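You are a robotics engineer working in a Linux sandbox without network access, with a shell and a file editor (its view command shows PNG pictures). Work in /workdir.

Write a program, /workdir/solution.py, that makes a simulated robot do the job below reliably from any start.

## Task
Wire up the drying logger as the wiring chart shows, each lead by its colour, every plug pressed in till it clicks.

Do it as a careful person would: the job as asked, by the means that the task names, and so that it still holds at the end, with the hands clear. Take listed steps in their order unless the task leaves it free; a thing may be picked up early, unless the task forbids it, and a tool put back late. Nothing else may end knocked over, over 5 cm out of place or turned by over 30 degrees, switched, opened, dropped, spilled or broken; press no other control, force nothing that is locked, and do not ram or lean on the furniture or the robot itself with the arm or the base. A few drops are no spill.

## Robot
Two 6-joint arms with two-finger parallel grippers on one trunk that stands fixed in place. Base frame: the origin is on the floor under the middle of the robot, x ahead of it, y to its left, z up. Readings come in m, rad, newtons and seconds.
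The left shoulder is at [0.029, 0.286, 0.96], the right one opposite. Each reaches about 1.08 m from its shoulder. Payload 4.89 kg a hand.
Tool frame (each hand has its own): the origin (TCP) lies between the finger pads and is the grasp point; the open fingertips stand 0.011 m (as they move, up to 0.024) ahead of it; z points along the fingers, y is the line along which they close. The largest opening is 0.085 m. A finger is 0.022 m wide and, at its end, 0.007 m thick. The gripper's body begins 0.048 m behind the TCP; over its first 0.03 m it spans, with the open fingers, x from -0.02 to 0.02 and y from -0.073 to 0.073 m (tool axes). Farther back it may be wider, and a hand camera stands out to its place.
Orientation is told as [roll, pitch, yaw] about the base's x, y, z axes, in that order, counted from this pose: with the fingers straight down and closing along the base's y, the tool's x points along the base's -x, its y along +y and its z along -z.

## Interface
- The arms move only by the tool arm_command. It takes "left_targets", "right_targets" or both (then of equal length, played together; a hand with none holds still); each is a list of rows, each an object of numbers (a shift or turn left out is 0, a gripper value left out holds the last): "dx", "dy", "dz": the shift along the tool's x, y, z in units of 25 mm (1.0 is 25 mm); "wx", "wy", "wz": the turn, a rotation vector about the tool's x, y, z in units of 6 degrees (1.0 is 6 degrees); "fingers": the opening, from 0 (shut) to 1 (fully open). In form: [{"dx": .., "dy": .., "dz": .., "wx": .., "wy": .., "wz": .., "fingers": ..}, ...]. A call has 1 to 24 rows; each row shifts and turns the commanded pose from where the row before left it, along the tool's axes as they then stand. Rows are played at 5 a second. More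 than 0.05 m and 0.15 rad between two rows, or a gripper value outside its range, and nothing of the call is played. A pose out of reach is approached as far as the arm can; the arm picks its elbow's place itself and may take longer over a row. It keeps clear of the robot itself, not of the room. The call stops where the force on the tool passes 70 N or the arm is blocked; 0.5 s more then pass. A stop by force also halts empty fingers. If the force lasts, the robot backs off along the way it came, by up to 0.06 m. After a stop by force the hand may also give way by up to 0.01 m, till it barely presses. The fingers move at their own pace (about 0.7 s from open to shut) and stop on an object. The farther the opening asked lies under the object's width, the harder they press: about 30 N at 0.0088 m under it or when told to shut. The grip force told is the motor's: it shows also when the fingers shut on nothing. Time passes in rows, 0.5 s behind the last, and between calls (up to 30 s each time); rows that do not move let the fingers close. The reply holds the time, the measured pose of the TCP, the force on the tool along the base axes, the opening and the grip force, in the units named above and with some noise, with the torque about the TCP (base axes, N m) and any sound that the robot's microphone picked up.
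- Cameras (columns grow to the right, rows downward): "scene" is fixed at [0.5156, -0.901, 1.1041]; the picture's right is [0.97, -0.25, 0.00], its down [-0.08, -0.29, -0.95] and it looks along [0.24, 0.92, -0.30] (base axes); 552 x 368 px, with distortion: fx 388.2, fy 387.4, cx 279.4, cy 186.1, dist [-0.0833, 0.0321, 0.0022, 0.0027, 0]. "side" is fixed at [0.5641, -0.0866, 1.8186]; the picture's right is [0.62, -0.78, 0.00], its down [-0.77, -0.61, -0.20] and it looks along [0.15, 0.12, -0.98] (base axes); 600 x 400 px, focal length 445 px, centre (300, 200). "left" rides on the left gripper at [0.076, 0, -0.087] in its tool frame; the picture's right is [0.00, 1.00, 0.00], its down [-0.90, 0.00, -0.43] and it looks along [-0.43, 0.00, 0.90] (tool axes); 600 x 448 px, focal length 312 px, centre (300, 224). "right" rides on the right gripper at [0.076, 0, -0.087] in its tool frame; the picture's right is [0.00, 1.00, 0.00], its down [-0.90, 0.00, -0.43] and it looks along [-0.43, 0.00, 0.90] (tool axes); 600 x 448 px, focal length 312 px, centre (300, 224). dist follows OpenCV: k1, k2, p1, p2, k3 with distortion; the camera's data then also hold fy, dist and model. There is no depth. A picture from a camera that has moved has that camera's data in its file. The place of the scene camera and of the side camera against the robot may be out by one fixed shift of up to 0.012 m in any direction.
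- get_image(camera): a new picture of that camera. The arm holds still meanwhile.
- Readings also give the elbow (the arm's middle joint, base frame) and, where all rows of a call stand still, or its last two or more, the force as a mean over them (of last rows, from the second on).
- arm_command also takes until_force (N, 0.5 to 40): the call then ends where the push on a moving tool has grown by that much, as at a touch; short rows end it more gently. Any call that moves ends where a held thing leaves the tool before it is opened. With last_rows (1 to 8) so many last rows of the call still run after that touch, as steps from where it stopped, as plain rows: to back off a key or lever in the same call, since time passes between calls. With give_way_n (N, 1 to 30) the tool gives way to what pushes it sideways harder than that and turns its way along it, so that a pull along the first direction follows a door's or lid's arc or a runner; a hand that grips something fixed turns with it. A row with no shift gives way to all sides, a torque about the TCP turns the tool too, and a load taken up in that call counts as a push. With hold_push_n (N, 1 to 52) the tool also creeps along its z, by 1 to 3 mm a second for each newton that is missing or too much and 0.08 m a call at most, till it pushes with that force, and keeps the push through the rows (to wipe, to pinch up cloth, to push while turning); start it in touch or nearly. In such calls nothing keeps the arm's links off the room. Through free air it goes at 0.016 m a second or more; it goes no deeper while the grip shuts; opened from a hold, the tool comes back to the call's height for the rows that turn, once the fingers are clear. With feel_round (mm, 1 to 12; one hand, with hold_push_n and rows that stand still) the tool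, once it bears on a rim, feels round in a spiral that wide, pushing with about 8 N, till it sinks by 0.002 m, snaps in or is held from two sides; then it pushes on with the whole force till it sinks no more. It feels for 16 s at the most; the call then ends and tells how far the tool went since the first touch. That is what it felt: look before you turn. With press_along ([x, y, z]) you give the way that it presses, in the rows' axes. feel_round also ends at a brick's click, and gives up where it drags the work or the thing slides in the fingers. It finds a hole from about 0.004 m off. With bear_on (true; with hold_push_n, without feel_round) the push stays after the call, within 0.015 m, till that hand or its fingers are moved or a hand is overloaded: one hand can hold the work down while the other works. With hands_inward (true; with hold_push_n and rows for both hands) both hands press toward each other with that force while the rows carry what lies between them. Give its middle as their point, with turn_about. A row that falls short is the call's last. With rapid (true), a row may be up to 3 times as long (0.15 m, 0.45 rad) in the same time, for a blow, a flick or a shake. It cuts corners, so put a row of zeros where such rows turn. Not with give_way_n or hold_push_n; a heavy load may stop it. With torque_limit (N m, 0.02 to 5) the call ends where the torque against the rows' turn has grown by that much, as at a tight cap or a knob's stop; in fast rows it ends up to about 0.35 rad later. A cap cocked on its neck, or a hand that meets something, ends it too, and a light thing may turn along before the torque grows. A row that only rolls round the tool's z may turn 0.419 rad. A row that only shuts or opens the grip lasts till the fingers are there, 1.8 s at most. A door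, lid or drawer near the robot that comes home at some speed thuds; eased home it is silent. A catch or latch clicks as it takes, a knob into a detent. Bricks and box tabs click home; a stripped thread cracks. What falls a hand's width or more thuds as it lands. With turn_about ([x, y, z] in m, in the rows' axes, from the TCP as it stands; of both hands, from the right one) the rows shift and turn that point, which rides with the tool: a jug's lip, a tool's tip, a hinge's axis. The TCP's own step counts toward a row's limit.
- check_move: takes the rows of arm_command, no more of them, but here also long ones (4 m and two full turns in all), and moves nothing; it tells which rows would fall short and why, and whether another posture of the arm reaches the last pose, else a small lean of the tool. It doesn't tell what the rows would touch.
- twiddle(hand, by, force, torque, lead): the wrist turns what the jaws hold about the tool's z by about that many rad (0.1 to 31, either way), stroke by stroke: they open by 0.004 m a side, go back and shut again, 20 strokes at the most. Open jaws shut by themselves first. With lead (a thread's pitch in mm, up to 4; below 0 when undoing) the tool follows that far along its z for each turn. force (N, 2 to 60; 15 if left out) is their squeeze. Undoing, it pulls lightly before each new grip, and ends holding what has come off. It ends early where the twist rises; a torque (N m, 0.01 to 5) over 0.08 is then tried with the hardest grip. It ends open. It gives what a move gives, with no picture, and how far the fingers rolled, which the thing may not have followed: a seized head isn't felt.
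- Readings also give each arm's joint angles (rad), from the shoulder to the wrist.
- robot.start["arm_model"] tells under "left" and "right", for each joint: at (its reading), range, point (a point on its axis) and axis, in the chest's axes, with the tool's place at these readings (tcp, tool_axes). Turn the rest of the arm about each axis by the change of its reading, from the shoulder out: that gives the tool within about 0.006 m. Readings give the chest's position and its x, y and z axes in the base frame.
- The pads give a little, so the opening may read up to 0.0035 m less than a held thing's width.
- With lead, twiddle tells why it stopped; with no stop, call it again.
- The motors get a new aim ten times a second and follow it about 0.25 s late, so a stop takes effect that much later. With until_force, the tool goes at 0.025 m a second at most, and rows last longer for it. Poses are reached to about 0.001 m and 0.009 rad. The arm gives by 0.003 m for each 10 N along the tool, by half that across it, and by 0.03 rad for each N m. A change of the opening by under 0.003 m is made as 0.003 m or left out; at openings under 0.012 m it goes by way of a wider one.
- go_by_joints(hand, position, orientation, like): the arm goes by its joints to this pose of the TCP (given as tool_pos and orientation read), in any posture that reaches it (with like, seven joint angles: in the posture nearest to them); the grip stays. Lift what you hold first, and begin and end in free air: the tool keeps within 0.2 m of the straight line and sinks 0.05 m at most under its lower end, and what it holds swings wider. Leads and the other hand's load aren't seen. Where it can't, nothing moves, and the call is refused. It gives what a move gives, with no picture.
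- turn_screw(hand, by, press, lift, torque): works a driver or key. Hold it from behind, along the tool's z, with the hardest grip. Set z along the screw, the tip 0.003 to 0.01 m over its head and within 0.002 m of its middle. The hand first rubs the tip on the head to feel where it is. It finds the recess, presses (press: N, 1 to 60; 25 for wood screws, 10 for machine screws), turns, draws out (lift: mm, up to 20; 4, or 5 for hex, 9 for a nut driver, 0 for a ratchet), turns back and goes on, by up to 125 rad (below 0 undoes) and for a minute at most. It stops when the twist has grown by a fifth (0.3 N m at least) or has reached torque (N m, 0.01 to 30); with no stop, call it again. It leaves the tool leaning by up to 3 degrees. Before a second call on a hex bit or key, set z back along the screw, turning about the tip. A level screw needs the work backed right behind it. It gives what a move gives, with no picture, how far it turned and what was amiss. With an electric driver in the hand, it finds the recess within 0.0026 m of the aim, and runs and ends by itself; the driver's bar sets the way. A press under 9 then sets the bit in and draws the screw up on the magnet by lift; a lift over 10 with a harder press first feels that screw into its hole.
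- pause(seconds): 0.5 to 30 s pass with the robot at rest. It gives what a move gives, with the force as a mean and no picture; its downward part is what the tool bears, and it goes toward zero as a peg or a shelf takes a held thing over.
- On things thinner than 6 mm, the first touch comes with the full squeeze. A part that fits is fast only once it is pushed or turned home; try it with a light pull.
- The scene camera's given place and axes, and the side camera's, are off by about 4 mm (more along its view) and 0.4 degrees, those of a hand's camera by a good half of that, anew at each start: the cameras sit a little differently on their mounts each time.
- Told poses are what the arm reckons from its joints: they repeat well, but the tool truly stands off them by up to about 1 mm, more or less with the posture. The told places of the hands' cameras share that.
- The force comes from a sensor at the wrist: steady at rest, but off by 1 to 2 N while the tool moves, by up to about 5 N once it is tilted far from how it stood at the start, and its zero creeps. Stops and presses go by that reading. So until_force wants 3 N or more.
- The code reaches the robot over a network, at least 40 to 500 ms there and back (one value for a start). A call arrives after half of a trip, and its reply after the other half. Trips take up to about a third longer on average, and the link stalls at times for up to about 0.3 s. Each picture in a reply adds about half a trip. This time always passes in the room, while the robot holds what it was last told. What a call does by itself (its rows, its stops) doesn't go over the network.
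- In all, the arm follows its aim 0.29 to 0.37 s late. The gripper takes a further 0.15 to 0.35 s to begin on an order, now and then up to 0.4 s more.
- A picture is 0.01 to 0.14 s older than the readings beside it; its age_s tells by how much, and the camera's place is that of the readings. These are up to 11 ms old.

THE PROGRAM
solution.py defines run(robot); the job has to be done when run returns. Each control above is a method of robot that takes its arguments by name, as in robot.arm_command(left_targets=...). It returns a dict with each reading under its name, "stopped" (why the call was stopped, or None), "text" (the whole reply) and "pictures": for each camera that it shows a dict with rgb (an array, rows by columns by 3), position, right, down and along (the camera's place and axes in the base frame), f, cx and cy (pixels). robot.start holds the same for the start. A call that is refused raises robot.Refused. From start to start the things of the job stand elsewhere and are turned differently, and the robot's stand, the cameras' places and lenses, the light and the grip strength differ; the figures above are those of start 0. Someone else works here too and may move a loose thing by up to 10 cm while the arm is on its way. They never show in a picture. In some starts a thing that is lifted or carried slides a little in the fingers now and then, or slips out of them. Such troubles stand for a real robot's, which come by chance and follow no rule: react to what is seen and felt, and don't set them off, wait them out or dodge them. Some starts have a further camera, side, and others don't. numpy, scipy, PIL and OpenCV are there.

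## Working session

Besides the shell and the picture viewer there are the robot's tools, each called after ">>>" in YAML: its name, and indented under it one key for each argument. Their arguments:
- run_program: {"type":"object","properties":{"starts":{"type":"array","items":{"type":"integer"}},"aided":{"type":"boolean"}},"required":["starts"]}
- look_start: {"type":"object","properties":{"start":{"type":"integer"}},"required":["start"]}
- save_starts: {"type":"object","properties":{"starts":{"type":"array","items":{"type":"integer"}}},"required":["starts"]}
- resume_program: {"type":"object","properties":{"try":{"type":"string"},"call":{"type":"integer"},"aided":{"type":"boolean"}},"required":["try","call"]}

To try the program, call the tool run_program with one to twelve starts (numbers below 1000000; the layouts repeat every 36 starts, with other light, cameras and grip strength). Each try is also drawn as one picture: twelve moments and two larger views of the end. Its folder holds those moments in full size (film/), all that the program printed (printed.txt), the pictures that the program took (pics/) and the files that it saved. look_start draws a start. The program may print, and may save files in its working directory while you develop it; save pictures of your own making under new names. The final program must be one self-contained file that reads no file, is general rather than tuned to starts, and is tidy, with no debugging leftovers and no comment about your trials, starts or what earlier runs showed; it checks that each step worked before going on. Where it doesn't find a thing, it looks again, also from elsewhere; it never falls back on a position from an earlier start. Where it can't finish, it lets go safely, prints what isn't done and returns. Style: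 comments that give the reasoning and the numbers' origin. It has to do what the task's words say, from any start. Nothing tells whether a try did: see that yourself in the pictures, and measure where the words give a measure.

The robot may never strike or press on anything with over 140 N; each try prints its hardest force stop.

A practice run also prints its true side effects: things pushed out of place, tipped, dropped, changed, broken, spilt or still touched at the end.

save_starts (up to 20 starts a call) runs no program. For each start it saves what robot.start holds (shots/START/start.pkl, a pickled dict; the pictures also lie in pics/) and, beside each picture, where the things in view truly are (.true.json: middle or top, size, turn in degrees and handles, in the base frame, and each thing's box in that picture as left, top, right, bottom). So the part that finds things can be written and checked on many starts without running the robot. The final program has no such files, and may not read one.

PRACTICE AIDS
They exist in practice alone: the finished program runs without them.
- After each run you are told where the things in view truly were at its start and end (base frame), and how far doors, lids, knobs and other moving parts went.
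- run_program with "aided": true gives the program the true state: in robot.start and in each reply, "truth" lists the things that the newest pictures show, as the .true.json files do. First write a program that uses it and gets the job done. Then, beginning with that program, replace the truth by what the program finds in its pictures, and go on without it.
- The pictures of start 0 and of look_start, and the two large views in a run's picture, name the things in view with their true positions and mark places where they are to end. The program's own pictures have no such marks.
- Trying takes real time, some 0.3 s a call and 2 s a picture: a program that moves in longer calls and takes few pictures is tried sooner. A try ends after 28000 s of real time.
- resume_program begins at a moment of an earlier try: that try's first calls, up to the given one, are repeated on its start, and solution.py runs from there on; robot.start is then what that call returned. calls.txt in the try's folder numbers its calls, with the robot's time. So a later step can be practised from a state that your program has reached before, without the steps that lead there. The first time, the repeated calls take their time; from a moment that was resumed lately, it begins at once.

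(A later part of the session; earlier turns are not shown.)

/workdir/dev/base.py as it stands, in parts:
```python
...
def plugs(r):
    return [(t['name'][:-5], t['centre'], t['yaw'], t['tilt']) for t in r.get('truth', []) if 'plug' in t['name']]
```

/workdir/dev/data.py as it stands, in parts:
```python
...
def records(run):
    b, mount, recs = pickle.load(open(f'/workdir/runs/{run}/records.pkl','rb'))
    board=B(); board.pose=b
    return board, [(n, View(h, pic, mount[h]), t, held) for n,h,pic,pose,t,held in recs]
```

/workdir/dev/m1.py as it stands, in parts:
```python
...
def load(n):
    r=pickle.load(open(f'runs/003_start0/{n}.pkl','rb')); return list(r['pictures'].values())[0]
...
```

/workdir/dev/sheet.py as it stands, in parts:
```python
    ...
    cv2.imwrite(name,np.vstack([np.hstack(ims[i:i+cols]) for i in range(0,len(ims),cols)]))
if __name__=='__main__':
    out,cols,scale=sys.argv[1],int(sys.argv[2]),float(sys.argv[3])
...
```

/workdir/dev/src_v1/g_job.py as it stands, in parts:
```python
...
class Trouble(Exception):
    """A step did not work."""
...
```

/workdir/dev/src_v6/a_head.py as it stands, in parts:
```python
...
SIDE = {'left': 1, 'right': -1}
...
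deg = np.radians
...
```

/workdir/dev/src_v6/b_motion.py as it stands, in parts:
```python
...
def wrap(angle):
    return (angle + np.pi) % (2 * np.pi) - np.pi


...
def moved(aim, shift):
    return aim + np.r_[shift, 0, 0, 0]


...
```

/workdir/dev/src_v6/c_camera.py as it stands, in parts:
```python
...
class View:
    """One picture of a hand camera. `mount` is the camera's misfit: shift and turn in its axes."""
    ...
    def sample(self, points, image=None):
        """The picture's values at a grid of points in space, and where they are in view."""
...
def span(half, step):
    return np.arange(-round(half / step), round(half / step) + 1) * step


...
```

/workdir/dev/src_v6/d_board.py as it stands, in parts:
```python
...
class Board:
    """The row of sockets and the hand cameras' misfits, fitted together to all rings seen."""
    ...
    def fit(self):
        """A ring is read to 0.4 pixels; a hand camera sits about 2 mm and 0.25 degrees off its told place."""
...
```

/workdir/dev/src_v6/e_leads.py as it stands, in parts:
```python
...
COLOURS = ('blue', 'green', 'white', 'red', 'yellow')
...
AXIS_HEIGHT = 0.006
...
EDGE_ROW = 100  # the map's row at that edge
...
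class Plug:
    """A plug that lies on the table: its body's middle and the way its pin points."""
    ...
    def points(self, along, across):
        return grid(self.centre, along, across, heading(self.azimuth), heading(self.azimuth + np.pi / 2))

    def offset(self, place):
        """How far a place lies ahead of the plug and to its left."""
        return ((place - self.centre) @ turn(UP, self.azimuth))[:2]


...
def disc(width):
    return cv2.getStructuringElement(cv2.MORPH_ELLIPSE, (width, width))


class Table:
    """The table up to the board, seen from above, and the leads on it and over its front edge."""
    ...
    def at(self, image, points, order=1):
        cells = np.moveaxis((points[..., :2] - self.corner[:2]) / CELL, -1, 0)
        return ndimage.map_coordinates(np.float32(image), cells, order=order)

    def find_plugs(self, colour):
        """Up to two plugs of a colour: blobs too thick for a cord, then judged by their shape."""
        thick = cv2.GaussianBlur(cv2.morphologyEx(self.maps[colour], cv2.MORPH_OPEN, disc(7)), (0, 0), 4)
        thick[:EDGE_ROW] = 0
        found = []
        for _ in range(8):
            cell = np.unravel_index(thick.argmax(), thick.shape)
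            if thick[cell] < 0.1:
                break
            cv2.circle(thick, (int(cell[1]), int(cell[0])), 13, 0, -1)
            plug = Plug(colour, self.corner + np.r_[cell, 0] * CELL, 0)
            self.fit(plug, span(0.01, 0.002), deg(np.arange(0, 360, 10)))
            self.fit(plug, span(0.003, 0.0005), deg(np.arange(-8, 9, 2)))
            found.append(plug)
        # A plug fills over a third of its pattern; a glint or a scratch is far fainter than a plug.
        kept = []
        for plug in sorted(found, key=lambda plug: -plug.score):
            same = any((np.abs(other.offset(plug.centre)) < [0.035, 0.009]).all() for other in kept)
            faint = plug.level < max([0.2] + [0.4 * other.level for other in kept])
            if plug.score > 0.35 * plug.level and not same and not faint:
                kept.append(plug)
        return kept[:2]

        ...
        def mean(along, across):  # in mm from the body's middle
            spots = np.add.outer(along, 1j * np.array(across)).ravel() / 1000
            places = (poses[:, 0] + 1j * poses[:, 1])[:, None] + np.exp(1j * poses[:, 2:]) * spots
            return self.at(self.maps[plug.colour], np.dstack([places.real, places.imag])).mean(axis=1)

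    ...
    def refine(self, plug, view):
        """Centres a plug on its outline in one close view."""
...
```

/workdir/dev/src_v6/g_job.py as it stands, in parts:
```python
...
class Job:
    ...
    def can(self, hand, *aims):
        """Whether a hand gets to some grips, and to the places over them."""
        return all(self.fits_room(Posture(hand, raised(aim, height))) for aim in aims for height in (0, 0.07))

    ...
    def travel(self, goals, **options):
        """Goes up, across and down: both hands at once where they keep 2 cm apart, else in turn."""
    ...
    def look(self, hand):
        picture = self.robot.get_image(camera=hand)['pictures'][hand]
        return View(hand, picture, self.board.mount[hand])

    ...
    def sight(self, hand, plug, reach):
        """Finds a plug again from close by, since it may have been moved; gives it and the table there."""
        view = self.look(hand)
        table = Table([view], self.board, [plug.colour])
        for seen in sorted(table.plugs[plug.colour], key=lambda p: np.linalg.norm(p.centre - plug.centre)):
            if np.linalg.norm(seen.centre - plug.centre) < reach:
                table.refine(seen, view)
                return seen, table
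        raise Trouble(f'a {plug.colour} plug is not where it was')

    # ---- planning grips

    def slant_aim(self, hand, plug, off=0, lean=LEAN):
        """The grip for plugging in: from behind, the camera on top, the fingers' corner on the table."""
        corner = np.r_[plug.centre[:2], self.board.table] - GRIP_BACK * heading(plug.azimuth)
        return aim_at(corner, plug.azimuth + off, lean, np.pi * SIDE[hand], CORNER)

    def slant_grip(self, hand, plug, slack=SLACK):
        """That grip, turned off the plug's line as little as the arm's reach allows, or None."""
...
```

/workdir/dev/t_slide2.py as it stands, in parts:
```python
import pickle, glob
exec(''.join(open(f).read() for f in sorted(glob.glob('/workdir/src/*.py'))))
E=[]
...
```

View /workdir/v/f274.png

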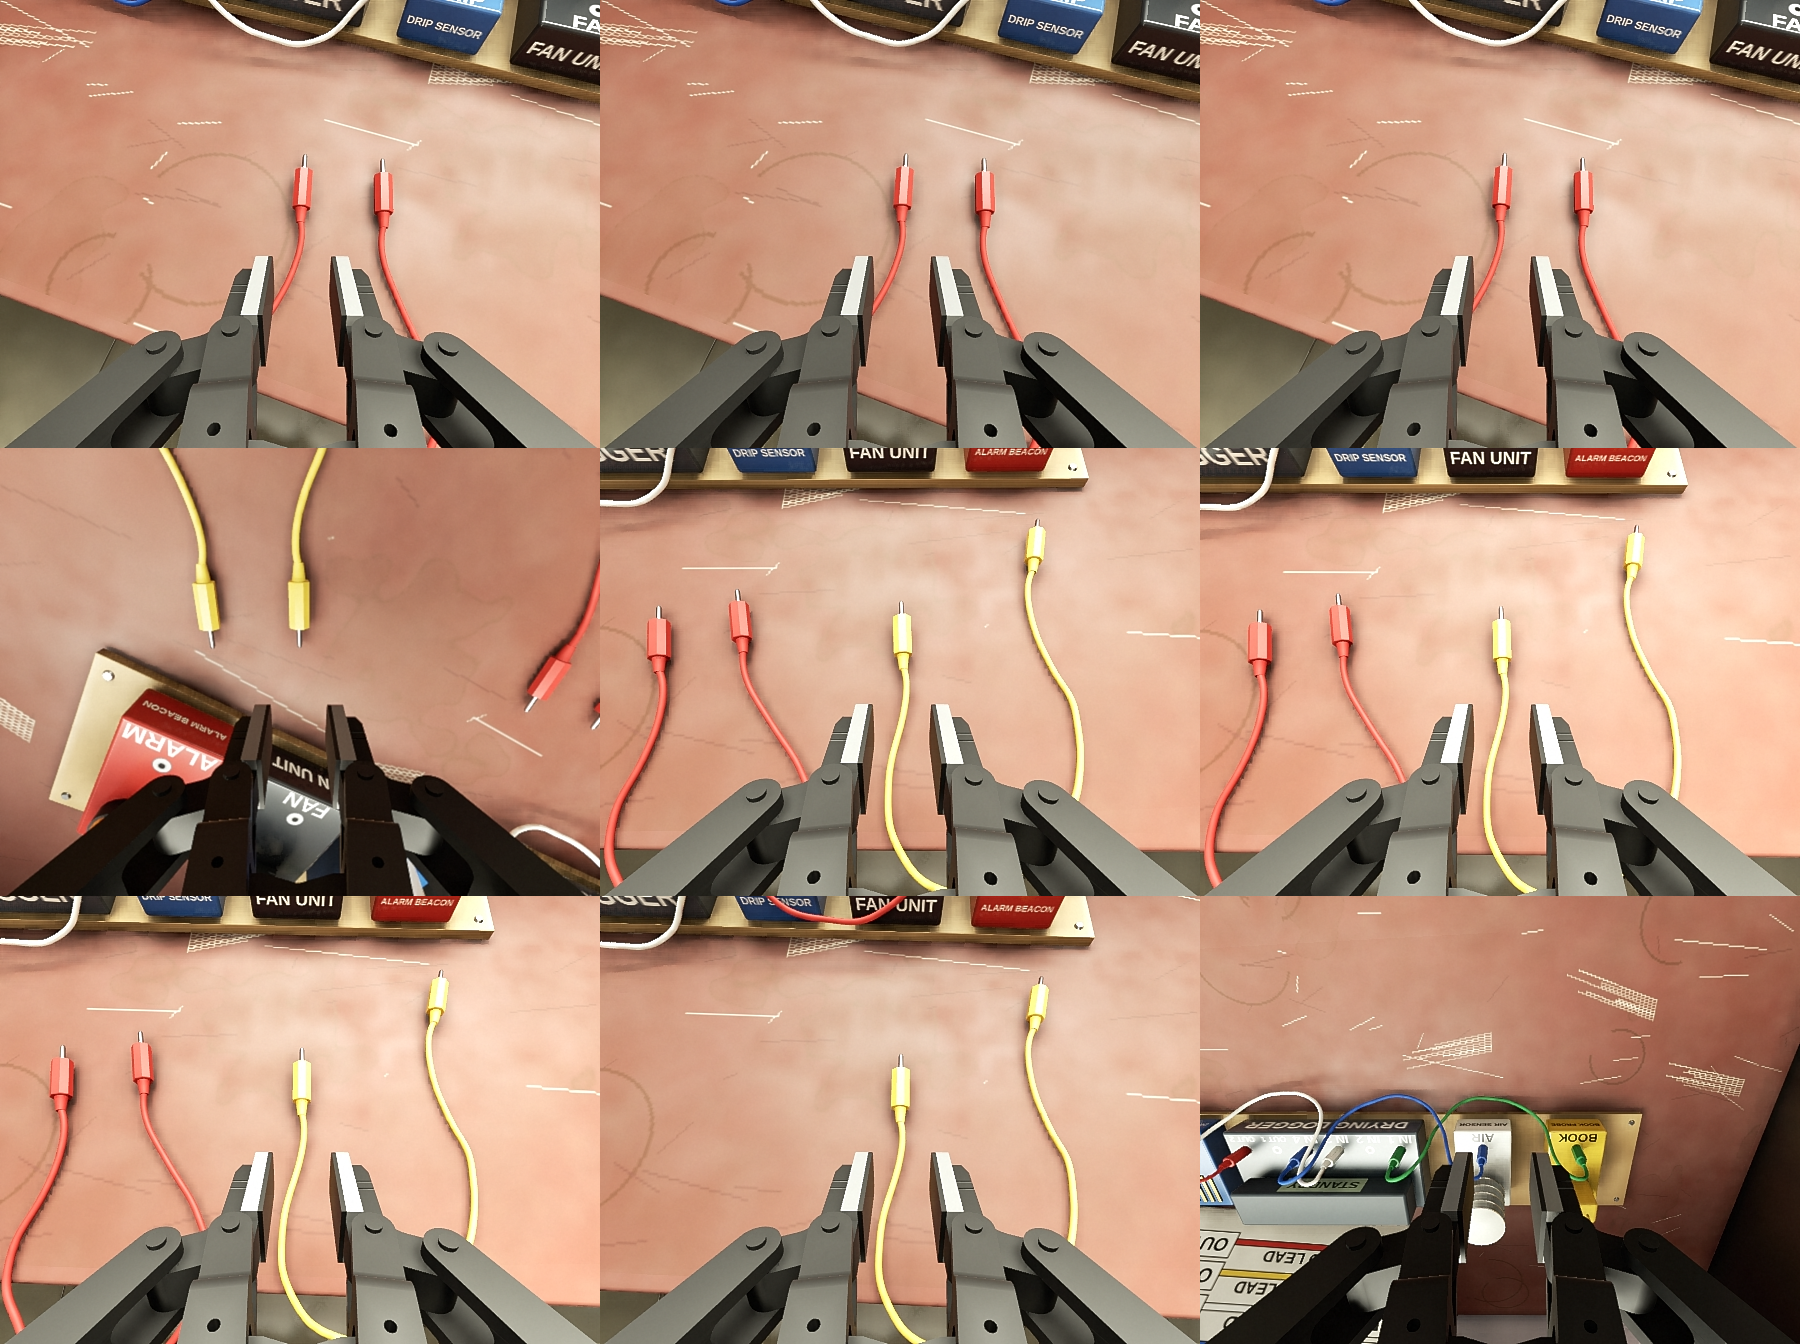

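```bash
cd /workdir && cat > dev/t_glare.py <<'E'
import sys,json,glob
from PIL import Image
for f in sorted(glob.glob('/workdir/src/*.py')): exec(open(f).read())
def log(*a): pass
np.set_printoptions(precision=3, suppress=True, linewidth=200)
def view(run,n):
    p=json.load(open(f'/workdir/runs/{run}/pics/{n}.json')); p['rgb']=np.array(Image.open(f'/workdir/runs/{run}/pics/{n}.png').convert('RGB'))
    return View(n.split('_')[1],p,np.zeros(6))
board=Board(); board.pose=np.array([.885,.02,.74,0])
if __name__=='__main__':
    tiles=[]
    for n,c,tr in [('287_left','red',(.71,-.097,15)),('335_left','yellow',(.713,-.264,2)),('694_left','yellow',(.713,-.264,2)),('545_left','red',(.71,-.097,15)),('318_right','yellow',(.765,-.321,31))]:
        v=view('039_start274',n); T=Table([v],board,[c])
        p=Plug(c,[tr[0],tr[1],.746],deg(tr[2])); T.fit(p,span(.006,.001),deg(np.arange(-8,9,2)))
        print(n,[(q.centre[:2],round(q.level,2),round(q.score,2)) for q in T.plugs[c]],'at truth',p.centre[:2],np.degrees(p.azimuth).round(),round(p.level,2),round(p.score,2))
        pts=p.points(span(.04,.0005)[::-1],span(.02,.0005)[::-1]); rgb=v.sample(pts)[0]; m=T.at(T.maps[c],pts)
        print(rgb[80,24:57:2].astype(int).T); print(m[80,24:57:2])
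        tiles.append(np.hstack([rgb,np.dstack([m*255/.8]*3)]))
    Image.fromarray(cv2.resize(np.hstack(tiles).clip(0,255).astype(np.uint8),None,fx=2,fy=2)).save('/workdir/v/g.png')
E
python3 dev/t_glare.py; ls runs/*/records.pkl | wc -l; ls runs/*/data.pkl | wc -l; cat dev/aided.py | head -80
```

```text
287_left [(array([ 0.719, -0.155]), np.float32(0.55), np.float32(0.32))] at truth [ 0.709 -0.1  ] 15.0 0.6 0.49
[[150 166 204 225 221 211 255 255 254 255 255 230 251 245 233 219 212]
 [115 104  82  70  69 111 206 204 204 205 194 113 110 109 141 171 175]
 [ 99  89  66  56  56  97 192 189 190 190 178  96  91  90 121 150 153]]
[0.069 0.218 0.528 0.732 0.705 0.426 0.    0.    0.    0.    0.048 0.448 0.599 0.554 0.291 0.061 0.003]
335_left [(array([ 0.787, -0.37 ]), np.float32(0.3), np.float32(0.17))] at truth [ 0.712 -0.266] 2.0 0.3 0.15
[[186 176 213 255 255 252 253 255 255 254 255 255 253 255 255 217 206]
 [144 136 190 252 254 251 253 255 255 254 255 255 254 254 254 187 163]
 [121 105 118 138 135 146 200 240 247 248 244 219 184 177 182 135 133]]
[0.    0.02  0.221 0.427 0.461 0.383 0.132 0.    0.    0.    0.    0.045 0.204 0.241 0.213 0.114 0.012]
694_left [(array([ 0.785, -0.37 ]), np.float32(0.3), np.float32(0.19))] at truth [ 0.712 -0.267] 0.0 0.33 0.23
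[[179 191 255 255 249 254 255 254 254 255 254 253 254 255 218 190 199]
 [136 159 253 249 245 253 255 254 255 255 254 253 254 254 188 146 153]
 [108  99 141 118 129 191 236 241 242 239 212 178 169 169 129 116 130]]
[0.003 0.166 0.428 0.512 0.444 0.174 0.    0.    0.    0.    0.073 0.235 0.286 0.282 0.161 0.011 0.   ]
545_left [(array([ 0.718, -0.155]), np.float32(0.5), np.float32(0.33))] at truth [ 0.709 -0.1  ] 15.0 0.58 0.48
[[159 179 204 228 222 215 255 254 254 255 255 226 252 246 235 217 210]
 [122 117  80  71  70 119 210 206 206 207 204 112 112 112 146 171 173]
 [105 101  65  56  56 105 195 191 192 192 187  93  94  93 126 149 151]]
[0.064 0.204 0.525 0.732 0.703 0.414 0.    0.    0.    0.    0.004 0.425 0.576 0.534 0.262 0.056 0.004]
318_right [(array([ 0.766, -0.319]), np.float32(0.47), np.float32(0.35)), (array([ 0.793, -0.367]), np.float32(0.4), np.float32(0.25))] at truth [ 0.766 -0.319] 31.0 0.46 0.34
[[112 104 172 231 226 229 253 251 249 249 252 249 249 251 241 169 176]
 [ 72  67 140 206 202 209 240 241 240 241 242 237 237 240 221 129 129]
 [ 59  40  63  83  73  93 150 163 164 164 164 150 144 148 150  96 108]]
[0.    0.028 0.323 0.578 0.637 0.553 0.41  0.328 0.316 0.306 0.314 0.365 0.402 0.384 0.267 0.05  0.002]
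70
10

import pickle, traceback, time, copy
np.set_printoptions(precision=4, suppress=True, linewidth=250)
_LOG = open('log.txt', 'w')
def log(*a): print(*a, file=_LOG, flush=True)
Plug.__repr__ = lambda p: f'{p.colour[0]}({p.centre[0]:.4f},{p.centre[1]:.4f})@{np.degrees(p.azimuth):.0f}'
def as_plug(t): return Plug(t['name'][:-5], np.array(t['centre']) - 0.002 * heading(deg(t['yaw'] + 90)), wrap(deg(t['yaw'] + 90)))
class Spy:
    def __init__(self, robot): self.r = robot; self.n = 0; self.start = robot.start; self.Refused = robot.Refused; self.last = {}
    def __getattr__(self, name):
        def f(**k):
            self.n += 1
            r = getattr(self.r, name)(**k)
            if name == 'get_image': self.last = r
            elif 'out of reach' in r['text']: log(f'   [{self.n}] REACH', [l for l in r['text'].split('\n') if 'out of reach' in l])
            elif (r['stopped'] and 'as was asked' not in r['stopped']) or r.get('heard') not in (None, 'snap'): log(f'   [{self.n}] {r.get("clock")} stopped', (r['stopped'] or '')[:110], 'heard', r.get('heard'), r['left_gripper_width'], r['right_gripper_width'])
            return r
        return f
class Dev(Job):
    records = []
    def __init__(self, robot):
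        super().__init__(Spy(robot)); Dev.it = self
    def truth(self): return [t for t in self.robot.last.get('truth', []) if 'plug' in t['name']]
    def look(self, hand):
        v = super().look(hand)
        self.records.append((self.robot.n, hand, self.robot.last['pictures'][hand], self.arms.pose(hand), self.robot.last.get('truth'), dict(self.held)))
        for h in self.held:
            tip = self.arms.point(h, self.held[h]); axes = self.arms.pose(h)[1]
            way = axes @ np.array([.7071, 0, .7071])
            if self.truth():
                t = min(self.truth(), key=lambda t: np.linalg.norm(t['centre'] - tip + 0.026 * way))
                d = t['centre'] - tip + 0.026 * way
                if h == hand: log(f'   [{self.robot.n}] inhand', h, 'along %.1f across %.1f side %.1f' % (1000 * d @ way, 1000 * d @ np.cross(axes[:, 1], way), 1000 * d @ axes[:, 1]), 'tilt', t['tilt'], t['yaw'])
        return v
    def sight(self, hand, plug, reach):
        p, table = super().sight(hand, plug, reach)
        e = ''
        if self.truth():
            t = min(self.truth(), key=lambda t: np.linalg.norm(t['centre'] - p.centre)); tilt = t['tilt']
            if abs(wrap(deg(t['yaw'] + 90) - p.azimuth)) > 2: t = dict(t, yaw=t['yaw'] + 180)
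            t = as_plug(t)
            e = np.round(t.offset(p.centre) * 1000, 1), round(np.degrees(wrap(p.azimuth - t.azimuth))), tilt
        log(f'   [{self.robot.n}] sight', hand, p, 'crowd %.0f' % table.crowding(p, GRIPPED), 'score %.2f/%.2f' % (p.score / p.level, p.level), 'err', *e)
        return p, table
    def show(self, name):
        cam = 'side' if 'side' in self.robot.start['pictures'] else 'scene'
        r = self.robot.get_image(camera=cam)
        cv2.imwrite(f's{self.robot.n:03d}_{name}.png', r['pictures'][cam]['rgb'][..., ::-1])
Job = Dev
_run = run
def run(robot):
    try:
        _run(robot)
    except Exception:
        log(traceback.format_exc()); print('CRASH')
    j = Dev.it
    log('plugged', len(j.plugged), len(j.clicked), j.tries, j.arms.reading['clock'])
    pickle.dump((j.board.pose, j.board.mount, j.records), open('records.pkl', 'wb'))
```

View /workdir/v/g.png

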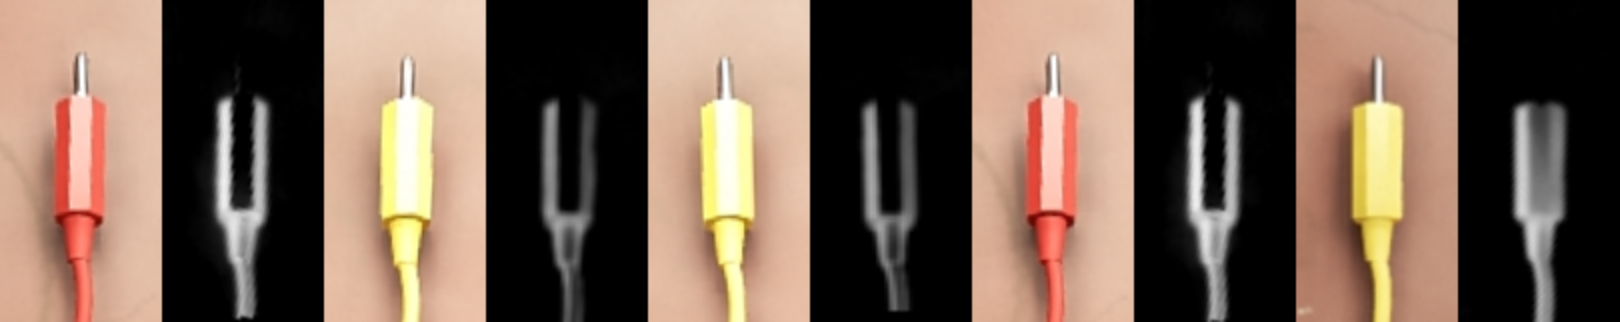

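```bash
cd /workdir && nproc && free -g | head -2 && cat > dev/t_levels.py <<'E'
import re,glob,collections,numpy as np
L=collections.defaultdict(list)
for f in sorted(glob.glob('/workdir/runs/03[1-8]*/log.txt')):
    for m in re.finditer(r'\[(\d+)\] sight (\w+) (\w)\(([-\d.]+),([-\d.]+)\)@(-?\d+) crowd \d+ score ([\d.]+)/([\d.]+)',open(f).read()):
        L[m[3]].append((float(m[8]),float(m[7]),f.split('/')[-2],m[1]))
for c,v in L.items():
    a=np.array([x[:2] for x in v]); print(c,len(v),'level',np.percentile(a[:,0],[0,5,50,95,100]),'score',np.percentile(a[:,1],[0,5,50]))
    print('   ',sorted(v)[:4]); print('   ',sorted(v,key=lambda x:x[1])[:4])
E
python3 dev/t_levels.py; grep -n "log(" src/*.py; grep -h "Trying again" runs/03[1-8]*/printed.txt | sort | uniq -c
```

```text
2
               total        used        free      shared  buff/cache   available
Mem:               3           0           3           0           0           3
g 58 level [0.42  0.45  0.66  0.779 0.9  ] score [0.77 0.8  0.89]
    [(0.42, 0.83, '031_start195', '76'), (0.44, 0.89, '038_start235', '36'), (0.45, 0.9, '031_start195', '85'), (0.45, 0.91, '038_start235', '45')]
    [(0.66, 0.77, '031_start212', '98'), (0.54, 0.8, '031_start196', '207'), (0.5, 0.8, '031_start197', '330'), (0.54, 0.8, '031_start198', '92')]
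w 57 level [0.74  0.792 1.52  2.03  2.16 ] score [0.72 0.77 0.9 ]
    [(0.74, 0.84, '031_start195', '35'), (0.76, 0.87, '031_start195', '26'), (0.76, 0.92, '038_start235', '93'), (0.8, 0.95, '031_start199', '104')]
    [(0.87, 0.72, '031_start199', '113'), (1.85, 0.72, '031_start212', '43'), (1.64, 0.77, '031_start185', '226'), (1.67, 0.77, '038_start228', '304')]
b 56 level [0.47 0.62 0.8  1.07 1.11] score [0.79   0.8075 0.89  ]
    [(0.47, 0.87, '031_start197', '125'), (0.55, 0.88, '031_start199', '174'), (0.62, 0.81, '031_start195', '125'), (0.62, 0.85, '038_start248', '176')]
    [(0.7, 0.79, '038_start234', '40'), (0.67, 0.8, '031_start199', '183'), (1.0, 0.8, '031_start215', '60'), (0.62, 0.81, '031_start195', '125')]
r 68 level [0.58   0.5935 0.84   1.02   1.07  ] score [0.55  0.61  0.895]
    [(0.58, 0.88, '031_start197', '379'), (0.59, 0.88, '031_start195', '189'), (0.59, 0.89, '031_start197', '382'), (0.59, 0.89, '031_start199', '306')]
    [(0.76, 0.55, '038_start234', '243'), (0.99, 0.58, '031_start198', '225'), (0.73, 0.6, '038_start234', '246'), (1.01, 0.61, '031_start198', '222')]
y 59 level [0.4   0.589 1.02  1.263 1.32 ] score [0.68  0.729 0.9  ]
    [(0.4, 0.68, '031_start195', '246'), (0.43, 0.7, '031_start195', '255'), (0.58, 0.91, '031_start197', '43'), (0.59, 0.89, '038_start221', '176')]
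    [(0.4, 0.68, '031_start195', '246'), (0.43, 0.7, '031_start195', '255'), (1.06, 0.72, '031_start185', '155'), (1.14, 0.73, '031_start194', '242')]
src/g_job.py:145:        log('board', self.board.pose, 'score', self.board.locate.__func__(copy.copy(self.board), views[:4]), len(self.board.sightings), len({name for _, name, _ in self.board.sightings}))
src/g_job.py:159:            if empty: log('EMPTY', empty)
src/g_job.py:261:        log('  grip', self.arms.opening(hand), self.arms.reading[hand + '_grip_force'])
src/g_job.py:297:        log('  top grip', aside, height, 'height', self.arms.point(hand, FINGERTIP)[2] - self.board.table)
src/g_job.py:303:        log('shift', hand, plug, '->', goal)
src/g_job.py:329:        log('pick', hand, plug, 'off %.0f' % np.degrees(aim[3] - plug.azimuth), 'floor %.1f' % (1000 * (arms.point(hand, CORNER)[2] - self.board.table)))
src/g_job.py:355:                    log('make room', hand, np.round(aim - now, 2))
src/g_job.py:404:            log('ring', hand, None if ring is None else np.round((ring - sockets[hand]) * 1000, 1))
src/g_job.py:416:        log('  push', hand, force, np.round((self.arms.point(hand, self.held[hand]) - socket) * 1000, 1), self.arms.force(hand)[2], self.arms.reading.get('heard') or '')
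src/g_job.py:437:                    log('  rock', way)
src/g_job.py:459:            log('  bear', hand, '%.1f' % (1000 * (arms.pose(hand)[0][2] - lowest)), forces[-1], arms.opening(hand), arms.reading.get('heard') or '', (arms.force(hand) - self.free_force[hand])[:2])
src/g_job.py:468:        log('  eased', hand, '%.1f -> %.1f' % (push, (self.arms.force(hand) - self.free_force[hand])[2]), 'z', self.arms.pose(hand)[0][2])
src/g_job.py:470:        log('  released z', self.arms.pose(hand)[0][2], '%.1f' % (self.arms.force(hand) - self.free_force[hand])[2])
src/g_job.py:479:        log('  SHOULDER', hand, np.round((arms.point(hand, HEEL) - socket) * 1000, 1), arms.force(hand), arms.opening(hand))
src/g_job.py:499:        else: log('NO CLICK', hand)
src/g_job.py:508:        log('CAUGHT', self.arms.force('left'), self.arms.force('right'), self.arms.reading['stopped'])
src/g_job.py:534:        log('askew', hand, plug, goal, np.degrees(aim[5]))
src/g_job.py:542:            log('  slide', goal.offset(seen.centre))
src/g_job.py:580:            log('LAST RESORT')
src/g_job.py:675:        log('plugs', table.plugs, 'covered', covered, 'faults', {c: {h[0]: round(float(f), 1) for h, f in self.faults(c).items()} for c in whole if c not in covered})
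src/g_job.py:712:                log(f'--- step at call {self.robot.n}, clock', self.arms.reading['clock'])
src/g_job.py:718:                log('TROUBLE', colour, trouble); self.show('trouble')
      1 Trying again: a plug tipped over beside its hole.
```

```bash
cd /workdir && cat > dev/t_stress.py <<'E'
"""Recorded close views, made brighter, darker and tinted: is the plug still found where it was?"""
import sys,re,glob,pickle,collections,time
src=sys.argv[1]
for f in sorted(glob.glob(src+'/*.py')): exec(open(f).read())
def log(*a): pass
cv2.setNumThreads(1)
NAME={c[0]:c for c in COLOURS}
def cases():
    for folder in sorted(glob.glob('/workdir/runs/031_*')+glob.glob('/workdir/runs/038_*')):
        pose,mount,rec=pickle.load(open(folder+'/records.pkl','rb')); rec={r[0]:r for r in rec}
        ms=list(re.finditer(r'\[(\d+)\] sight (\w+) (\w)\(([-\d.]+),([-\d.]+)\)@(-?\d+) crowd',open(folder+'/log.txt').read()))
        for m in ms:
            r=rec[int(m[1])]
            yield folder[-12:],int(m[1]),pose,View(r[1],r[2],mount[r[1]]),Plug(NAME[m[3]],[float(m[4]),float(m[5]),pose[2]+AXIS_HEIGHT],deg(int(m[6])))
def expose(rgb,gain):  # in linear light
    return np.float32(np.clip(rgb*np.array(gain)**(1/2.2),0,255))
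P={'same':1,'x1.6':1.6,'x2.5':2.5,'x0.35':.35,'warm':(1.25,1.1,.8),'cold':(.85,1.05,1.3)}
want=sys.argv[2].split(','); res=collections.defaultdict(list); t0=time.time()
for k,(name,n,pose,v,ref) in enumerate(cases()):
    b=Board(); b.pose=pose; rgb=v.rgb
    for tag in want:
        v.rgb=expose(rgb,P[tag]); T=Table([v],b,[ref.colour])
        near=[p for p in T.plugs[ref.colour] if np.linalg.norm(p.centre-ref.centre)<.02]
        if not near:
            q=Plug(ref.colour,ref.centre,ref.azimuth); T.fit(q,span(.002,.001),deg(np.arange(-4,5,2)))
            print(tag,'MISS',name,n,ref.colour,'level %.2f score %.2f'%(q.level,q.score/max(q.level,1e-3)),flush=True); res[tag].append((np.nan,)*3); continue
        p=min(near,key=lambda p:np.linalg.norm(p.centre-ref.centre)); T.refine(p,v)
        e=np.r_[ref.offset(p.centre)*1000,np.degrees(wrap(p.azimuth-ref.azimuth))]; res[tag].append(e)
        if (np.abs(e)>[3,2,8]).any(): print(tag,'OFF',name,n,ref.colour,e.round(1),flush=True)
for tag,e in res.items():
    e=np.array(e); print(tag,len(e),'missed',np.isnan(e[:,0]).sum(),'rms',np.sqrt(np.nanmean(e**2,0)).round(2),'max',np.nanmax(np.abs(e),0).round(1))
print(time.time()-t0)
E
python3 - <<'E'
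import re
p='/workdir/src/e_leads.py'; s=open(p).read()
old="""        thick = cv2.GaussianBlur(cv2.morphologyEx(self.maps[colour], cv2.MORPH_OPEN, disc(7)), (0, 0), 4)
"""
new="""        # Glare can bleach the 6 mm wide top face of a coloured plug; a closing fills it in again.
        solid = self.maps[colour] if colour == 'white' else cv2.morphologyEx(self.maps[colour], cv2.MORPH_CLOSE, disc(9))
        thick = cv2.GaussianBlur(cv2.morphologyEx(solid, cv2.MORPH_OPEN, disc(7)), (0, 0), 4)
"""
assert old in s; open(p,'w').write(s.replace(old,new))
E
python3 dev/t_glare.py | grep -a "_left\|_right"
(OMP_NUM_THREADS=1 python3 dev/t_stress.py dev/src_v6 x1.6,x2.5 > v/st_old.txt 2>&1 &) ; OMP_NUM_THREADS=1 timeout 560 python3 dev/t_stress.py src x1.6,x2.5 > v/st_new.txt 2>&1; sleep 5; tail -n 60 v/st_old.txt v/st_new.txt
```

```text
287_left [(array([ 0.709, -0.1  ]), np.float32(0.6), np.float32(0.49)), (array([ 0.724, -0.154]), np.float32(0.58), np.float32(0.39))] at truth [ 0.709 -0.1  ] 15.0 0.6 0.49
335_left [(array([ 0.711, -0.266]), np.float32(0.31), np.float32(0.18)), (array([ 0.786, -0.37 ]), np.float32(0.28), np.float32(0.17))] at truth [ 0.712 -0.266] 2.0 0.3 0.15
694_left [(array([ 0.712, -0.266]), np.float32(0.34), np.float32(0.21)), (array([ 0.786, -0.37 ]), np.float32(0.32), np.float32(0.19))] at truth [ 0.712 -0.267] 0.0 0.33 0.23
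545_left [(array([ 0.709, -0.1  ]), np.float32(0.59), np.float32(0.48)), (array([ 0.723, -0.154]), np.float32(0.58), np.float32(0.38))] at truth [ 0.709 -0.1  ] 15.0 0.58 0.48
318_right [(array([ 0.765, -0.319]), np.float32(0.47), np.float32(0.35)), (array([ 0.793, -0.367]), np.float32(0.4), np.float32(0.25))] at truth [ 0.766 -0.319] 31.0 0.46 0.34
==> v/st_old.txt <==
x2.5 MISS 031_start195 198 red level 0.62 score 0.59
x1.6 MISS 031_start195 246 yellow level 0.29 score 0.62
x2.5 MISS 031_start195 246 yellow level 0.21 score 0.31
x1.6 MISS 031_start195 255 yellow level 0.29 score 0.12
x2.5 MISS 031_start195 255 yellow level 0.18 score -0.06
x2.5 MISS 031_start197 34 yellow level 0.37 score 0.76
x2.5 MISS 031_start197 43 yellow level 0.31 score 0.66
x2.5 MISS 031_start197 370 red level 0.46 score 0.39
x2.5 MISS 031_start197 379 red level 0.52 score 0.83
x2.5 MISS 031_start199 250 yellow level 0.36 score 0.80
x2.5 MISS 031_start199 306 red level 0.49 score 0.68
x2.5 MISS 038_start221 176 yellow level 0.29 score 0.44
x2.5 MISS 038_start235 230 yellow level 0.47 score 0.79
x2.5 MISS 038_start235 277 red level 0.50 score 0.71
x2.5 MISS 038_start242 28 red level 0.45 score 0.69
x2.5 MISS 038_start248 261 yellow level 0.38 score 0.84
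x2.5 MISS 038_start248 313 red level 0.54 score 0.87
x1.6 298 missed 2 rms [0.19 0.04 0.75] max [2.9 0.2 4. ]
x2.5 298 missed 15 rms [0.36 0.07 1.1 ] max [2.5 0.5 4. ]
204.59008479118347

==> v/st_new.txt <==
x2.5 OFF 031_start195 198 red [-3.2 -1.6  2. ]
x2.5 MISS 031_start195 246 yellow level 0.21 score 0.31
x1.6 MISS 031_start195 255 yellow level 0.29 score 0.12
x2.5 MISS 031_start195 255 yellow level 0.18 score -0.06
x1.6 298 missed 1 rms [0.1  0.05 0.7 ] max [0.8 0.4 4. ]
x2.5 298 missed 2 rms [0.33 0.14 1.09] max [3.2 1.6 4. ]
205.3133807182312
```

```bash
cd /workdir && python3 - <<'E'
p='/workdir/src/e_leads.py'; s=open(p).read()
old=s[s.index("        # Glare can bleach the 6 mm"):s.index("        thick[:EDGE_ROW] = 0")]
new="""        solid = self.maps[colour]
        if colour != 'white':  # glare can bleach a plug's top face, 6 mm wide; a closing fills it in again
            solid = cv2.morphologyEx(solid, cv2.MORPH_CLOSE, disc(9))
        thick = cv2.GaussianBlur(cv2.morphologyEx(solid, cv2.MORPH_OPEN, disc(7)), (0, 0), 4)
"""
open(p,'w').write(s.replace(old,new))
p='/workdir/src/g_job.py'; s=open(p).read()
old=s[s.index("    def sight(self, hand, plug, reach):"):s.index("    # ---- planning grips")]
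new='''    def sight(self, hand, plug, reach):
        """Finds a plug again from close by, since it may have been moved; gives it and the table there."""
        start = self.arms.aim[hand]
        # Where glare hides the plug, a step of 0.1 m to either side turns the view by some 30 degrees.
        steps = [moved(start, [0, aside * SIDE[hand], 0.02]) for aside in (0.1, -0.1)]
        for aim in [start] + [aim for aim in steps if self.can(hand, aim)]:
            if aim is not start:
                self.travel({hand: aim})
            view = self.look(hand)
            table = Table([view], self.board, [plug.colour])
            seen = min(table.plugs[plug.colour], key=lambda p: np.linalg.norm(p.centre - plug.centre), default=None)
            if seen and np.linalg.norm(seen.centre - plug.centre) < reach:
                table.refine(seen, view)
                if aim is not start:
                    self.travel({hand: start})
                return seen, table
        raise Trouble(f'a {plug.colour} plug is not where it was')

'''
open(p,'w').write(s.replace(old,new))
E
cat > dev/t_stress2.py <<'E'
"""Recorded first overviews, made brighter, darker and tinted: are all ten plugs found, and the same leads free?"""
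import sys,re,glob,pickle,collections,time
src=sys.argv[1]
for f in sorted(glob.glob(src+'/*.py')): exec(open(f).read())
def log(*a): pass
cv2.setNumThreads(1)
NAME={c[0]:c for c in COLOURS}
def expose(rgb,gain): return np.float32(np.clip(rgb*np.array(gain)**(1/2.2),0,255))
P={'same':1,'x1.6':1.6,'x2.5':2.5,'x0.35':.35,'warm':(1.25,1.1,.8),'cold':(.85,1.05,1.3)}
res=collections.Counter()
for folder in sorted(sum((glob.glob(f'/workdir/runs/{r}_*') for r in ('031','032','034','038')),[])):
    try: pose,mount,rec=pickle.load(open(folder+'/records.pkl','rb'))
    except FileNotFoundError: continue
    L=open(folder+'/log.txt').read(); n=int(re.search(r'step at call (\d+)',L)[1])
    refs=[Plug(NAME[m[1]],[float(m[2]),float(m[3]),pose[2]+AXIS_HEIGHT],deg(int(m[4]))) for m in re.finditer(r'(\w)\(([-\d.]+),([-\d.]+)\)@(-?\d+)',re.search(r'plugs (\{.*?\]\})',L)[1])]
    rs=[r for r in rec if r[0]<=n]
    first=max(i for i,r in enumerate(rs) if r[1]=='left' and abs(r[3][0][2]-pose[2]-.29)<.005 and abs(r[3][0][0]-pose[0]+.245)<.005)
    far=[r for r in rs[first:] if r[3][0][2]>pose[2]+.2]; b=Board(); b.pose=pose
    for tag in sys.argv[2].split(','):
        vs=[View(r[1],r[2],mount[r[1]]) for r in far]
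        for v in vs: v.rgb=expose(v.rgb,P[tag])
        T=Table(vs,b,COLOURS)
        for ref in refs:
            ok=any(np.linalg.norm(p.centre-ref.centre)<.006 and abs(wrap(p.azimuth-ref.azimuth))<.3 for p in T.plugs[ref.colour]); res[tag,ok]+=1
            if not ok: print(tag,folder[-12:],ref.colour,ref.centre[:2],[(p.centre[:2].round(3),round(np.degrees(p.azimuth)),round(float(p.level),2),round(float(p.score),2)) for p in T.plugs[ref.colour]],flush=True)
print(res)
E
(OMP_NUM_THREADS=1 timeout 570 python3 dev/t_stress.py src same,x0.35,warm,cold > v/st_a.txt 2>&1 &) ; OMP_NUM_THREADS=1 timeout 560 python3 dev/t_stress2.py src same,x1.6,x2.5,warm,cold > v/st_b.txt 2>&1; sleep 15; tail -n 60 v/st_a.txt v/st_b.txt
```

```text
==> v/st_a.txt <==

==> v/st_b.txt <==
x2.5 031_start195 yellow [ 0.7476 -0.3975] []
x2.5 031_start195 yellow [ 0.7686 -0.4495] []
x2.5 031_start197 yellow [ 0.7668 -0.3109] [(array([ 0.776, -0.255]), -10, 0.26, 0.12)]
x2.5 038_start235 white [0.7827 0.0066] [(array([0.811, 0.523]), 78, 0.52, 0.35), (array([0.822, 0.049]), -38, 0.45, 0.33)]
x2.5 038_start235 red [ 0.7572 -0.1304] []
x2.5 038_start235 red [ 0.7342 -0.0794] []
x2.5 038_start248 yellow [ 0.7964 -0.3275] [(array([ 0.809, -0.273]), -18, 0.27, 0.15)]
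Counter({('same', True): 240, ('x1.6', True): 240, ('warm', True): 240, ('cold', True): 240, ('x2.5', True): 233, ('x2.5', False): 7})
```

```bash
cd /workdir && cat v/st_a.txt; cat > dev/t_light.py <<'E'
import glob,re,sys,numpy as np,cv2
rows={}
for f in glob.glob('/workdir/runs/*/pics/000_left.png')+glob.glob('/workdir/shots/*/pics/*left.png'):
    m=re.search(r'start(\d+)/|shots/(\d+)/',f); n=int(m[1] or m[2])
    if n in rows: continue
    r=[]
    for h in ('left','right'):
        im=cv2.imread(f.replace('left',h))[...,::-1].astype(float); t=im[60:230,60:540]
        r.append(np.percentile(t.reshape(-1,3),70,axis=0))
    rows[n]=np.array(r)
v=sorted(rows,key=lambda n:-rows[n].mean(1).max())
print(len(v)); 
for n in v[:14]+v[-8:]: print(n,rows[n].round().astype(int).tolist())
if len(sys.argv)>1:
    new=[n for n in v if n>=int(sys.argv[1])]
    print('bright',[(n,int(rows[n].mean(1).max())) for n in new[:10]])
    print('dark',[(n,int(rows[n].mean(1).min())) for n in sorted(new,key=lambda n:rows[n].mean(1).min())[:6]])
    rb=lambda n:rows[n][:,0]/rows[n][:,2]
    print('warm',[(n,rb(n).max().round(2)) for n in sorted(new,key=lambda n:-rb(n).max())[:4]],'cold',[(n,rb(n).min().round(2)) for n in sorted(new,key=lambda n:rb(n).min())[:4]])
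    print('old range',min(rb(n).min() for n in v if n<400),max(rb(n).max() for n in v if n<400),min(rows[n].mean(1).min() for n in v if n<400))
E
python3 dev/t_light.py; pgrep -fa t_stress; df -h /workdir | tail -1
```

```text
96
2 [[122, 82, 74], [219, 177, 170]]
28 [[152, 107, 95], [214, 159, 141]]
195 [[153, 116, 106], [202, 160, 148]]
213 [[177, 120, 99], [205, 151, 126]]
274 [[110, 95, 73], [202, 147, 121]]
199 [[82, 82, 70], [189, 135, 123]]
315 [[183, 122, 104], [193, 133, 112]]
320 [[186, 129, 117], [157, 104, 90]]
235 [[165, 121, 118], [174, 127, 125]]
242 [[182, 131, 113], [162, 121, 99]]
5 [[112, 97, 85], [171, 134, 121]]
264 [[182, 129, 114], [119, 81, 67]]
13 [[87, 80, 67], [176, 128, 113]]
191 [[167, 129, 116], [139, 104, 94]]
12 [[110, 74, 62], [108, 69, 54]]
187 [[108, 73, 61], [105, 62, 50]]
269 [[103, 69, 63], [90, 82, 70]]
23 [[94, 75, 58], [107, 75, 60]]
203 [[102, 76, 58], [104, 61, 49]]
302 [[85, 57, 52], [101, 73, 62]]
193 [[91, 60, 54], [80, 73, 60]]
7 [[89, 57, 48], [89, 63, 49]]
6439 timeout 570 python3 dev/t_stress.py src same,x0.35,warm,cold
/dev/vda        252G  6.5G   75G   8% /
```

>>> save_starts:
  starts: [400,401,402,403,404,405,406,407,408,409,410,411,412,413,414,415,416,417,418,419]

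```text
shots/400: start.pkl, pics/000_scene.true.json, pics/000_right.true.json, pics/000_left.true.json, pics/000_side.true.json
shots/401: start.pkl, pics/000_scene.true.json, pics/000_right.true.json, pics/000_left.true.json, pics/000_side.true.json
shots/402: start.pkl, pics/000_scene.true.json, pics/000_right.true.json, pics/000_left.true.json, pics/000_side.true.json
shots/403: start.pkl, pics/000_scene.true.json, pics/000_right.true.json, pics/000_left.true.json, pics/000_side.true.json
shots/404: start.pkl, pics/000_scene.true.json, pics/000_right.true.json, pics/000_left.true.json, pics/000_side.true.json
shots/405: start.pkl, pics/000_scene.true.json, pics/000_right.true.json, pics/000_left.true.json, pics/000_side.true.json
shots/406: start.pkl, pics/000_scene.true.json, pics/000_right.true.json, pics/000_left.true.json, pics/000_side.true.json
shots/407: start.pkl, pics/000_scene.true.json, pics/000_right.true.json, pics/000_left.true.json, pics/000_side.true.json
shots/408: start.pkl, pics/000_scene.true.json, pics/000_right.true.json, pics/000_left.true.json, pics/000_side.true.json
shots/409: start.pkl, pics/000_scene.true.json, pics/000_right.true.json, pics/000_left.true.json, pics/000_side.true.json
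shots/410: start.pkl, pics/000_scene.true.json, pics/000_right.true.json, pics/000_left.true.json, pics/000_side.true.json
shots/411: start.pkl, pics/000_scene.true.json, pics/000_right.true.json, pics/000_left.true.json, pics/000_side.true.json
shots/412: start.pkl, pics/000_scene.true.json, pics/000_right.true.json, pics/000_left.true.json, pics/000_side.true.json
shots/413: start.pkl, pics/000_scene.true.json, pics/000_right.true.json, pics/000_left.true.json, pics/000_side.true.json
shots/414: start.pkl, pics/000_scene.true.json, pics/000_right.true.json, pics/000_left.true.json, pics/000_side.true.json
shots/415: start.pkl, pics/000_scene.true.json, pics/000_right.true.json, pics/000_left.true.json, pics/000_side.true.json
shots/416: start.pkl, pics/000_scene.true.json, pics/000_right.true.json, pics/000_left.true.json, pics/000_side.true.json
shots/417: start.pkl, pics/000_scene.true.json, pics/000_right.true.json, pics/000_left.true.json, pics/000_side.true.json
shots/418: start.pkl, pics/000_scene.true.json, pics/000_right.true.json, pics/000_left.true.json, pics/000_side.true.json
shots/419: start.pkl, pics/000_scene.true.json, pics/000_right.true.json, pics/000_left.true.json, pics/000_side.true.json
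```

>>> save_starts:
  starts: [420,421,422,423,424,425,426,427,428,429,430,431,432,433,434,435,436,437,438,439]

```text
shots/420: start.pkl, pics/000_scene.true.json, pics/000_right.true.json, pics/000_left.true.json, pics/000_side.true.json
shots/421: start.pkl, pics/000_scene.true.json, pics/000_right.true.json, pics/000_left.true.json, pics/000_side.true.json
shots/422: start.pkl, pics/000_scene.true.json, pics/000_right.true.json, pics/000_left.true.json, pics/000_side.true.json
shots/423: start.pkl, pics/000_scene.true.json, pics/000_right.true.json, pics/000_left.true.json, pics/000_side.true.json
shots/424: start.pkl, pics/000_scene.true.json, pics/000_right.true.json, pics/000_left.true.json, pics/000_side.true.json
shots/425: start.pkl, pics/000_scene.true.json, pics/000_right.true.json, pics/000_left.true.json, pics/000_side.true.json
shots/426: start.pkl, pics/000_scene.true.json, pics/000_right.true.json, pics/000_left.true.json, pics/000_side.true.json
shots/427: start.pkl, pics/000_scene.true.json, pics/000_right.true.json, pics/000_left.true.json, pics/000_side.true.json
shots/428: start.pkl, pics/000_scene.true.json, pics/000_right.true.json, pics/000_left.true.json, pics/000_side.true.json
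shots/429: start.pkl, pics/000_scene.true.json, pics/000_right.true.json, pics/000_left.true.json, pics/000_side.true.json
shots/430: start.pkl, pics/000_scene.true.json, pics/000_right.true.json, pics/000_left.true.json, pics/000_side.true.json
shots/431: start.pkl, pics/000_scene.true.json, pics/000_right.true.json, pics/000_left.true.json, pics/000_side.true.json
shots/432: start.pkl, pics/000_scene.true.json, pics/000_right.true.json, pics/000_left.true.json, pics/000_side.true.json
shots/433: start.pkl, pics/000_scene.true.json, pics/000_right.true.json, pics/000_left.true.json, pics/000_side.true.json
shots/434: start.pkl, pics/000_scene.true.json, pics/000_right.true.json, pics/000_left.true.json, pics/000_side.true.json
shots/435: start.pkl, pics/000_scene.true.json, pics/000_right.true.json, pics/000_left.true.json, pics/000_side.true.json
shots/436: start.pkl, pics/000_scene.true.json, pics/000_right.true.json, pics/000_left.true.json, pics/000_side.true.json
shots/437: start.pkl, pics/000_scene.true.json, pics/000_right.true.json, pics/000_left.true.json, pics/000_side.true.json
shots/438: start.pkl, pics/000_scene.true.json, pics/000_right.true.json, pics/000_left.true.json, pics/000_side.true.json
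shots/439: start.pkl, pics/000_scene.true.json, pics/000_right.true.json, pics/000_left.true.json, pics/000_side.true.json
```

>>> save_starts:
  starts: [440,441,442,443,444,445,446,447,448,449,450,451,452,453,454,455,456,457,458,459]

```text
shots/440: start.pkl, pics/000_scene.true.json, pics/000_right.true.json, pics/000_left.true.json, pics/000_side.true.json
shots/441: start.pkl, pics/000_scene.true.json, pics/000_right.true.json, pics/000_left.true.json, pics/000_side.true.json
shots/442: start.pkl, pics/000_scene.true.json, pics/000_right.true.json, pics/000_left.true.json, pics/000_side.true.json
shots/443: start.pkl, pics/000_scene.true.json, pics/000_right.true.json, pics/000_left.true.json, pics/000_side.true.json
shots/444: start.pkl, pics/000_scene.true.json, pics/000_right.true.json, pics/000_left.true.json, pics/000_side.true.json
shots/445: start.pkl, pics/000_scene.true.json, pics/000_right.true.json, pics/000_left.true.json, pics/000_side.true.json
shots/446: start.pkl, pics/000_scene.true.json, pics/000_right.true.json, pics/000_left.true.json, pics/000_side.true.json
shots/447: start.pkl, pics/000_scene.true.json, pics/000_right.true.json, pics/000_left.true.json, pics/000_side.true.json
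shots/448: start.pkl, pics/000_scene.true.json, pics/000_right.true.json, pics/000_left.true.json, pics/000_side.true.json
shots/449: start.pkl, pics/000_scene.true.json, pics/000_right.true.json, pics/000_left.true.json, pics/000_side.true.json
shots/450: start.pkl, pics/000_scene.true.json, pics/000_right.true.json, pics/000_left.true.json, pics/000_side.true.json
shots/451: start.pkl, pics/000_scene.true.json, pics/000_right.true.json, pics/000_left.true.json, pics/000_side.true.json
shots/452: start.pkl, pics/000_scene.true.json, pics/000_right.true.json, pics/000_left.true.json, pics/000_side.true.json
shots/453: start.pkl, pics/000_scene.true.json, pics/000_right.true.json, pics/000_left.true.json, pics/000_side.true.json
shots/454: start.pkl, pics/000_scene.true.json, pics/000_right.true.json, pics/000_left.true.json, pics/000_side.true.json
shots/455: start.pkl, pics/000_scene.true.json, pics/000_right.true.json, pics/000_left.true.json, pics/000_side.true.json
shots/456: start.pkl, pics/000_scene.true.json, pics/000_right.true.json, pics/000_left.true.json, pics/000_side.true.json
shots/457: start.pkl, pics/000_scene.true.json, pics/000_right.true.json, pics/000_left.true.json, pics/000_side.true.json
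shots/458: start.pkl, pics/000_scene.true.json, pics/000_right.true.json, pics/000_left.true.json, pics/000_side.true.json
shots/459: start.pkl, pics/000_scene.true.json, pics/000_right.true.json, pics/000_left.true.json, pics/000_side.true.json
```

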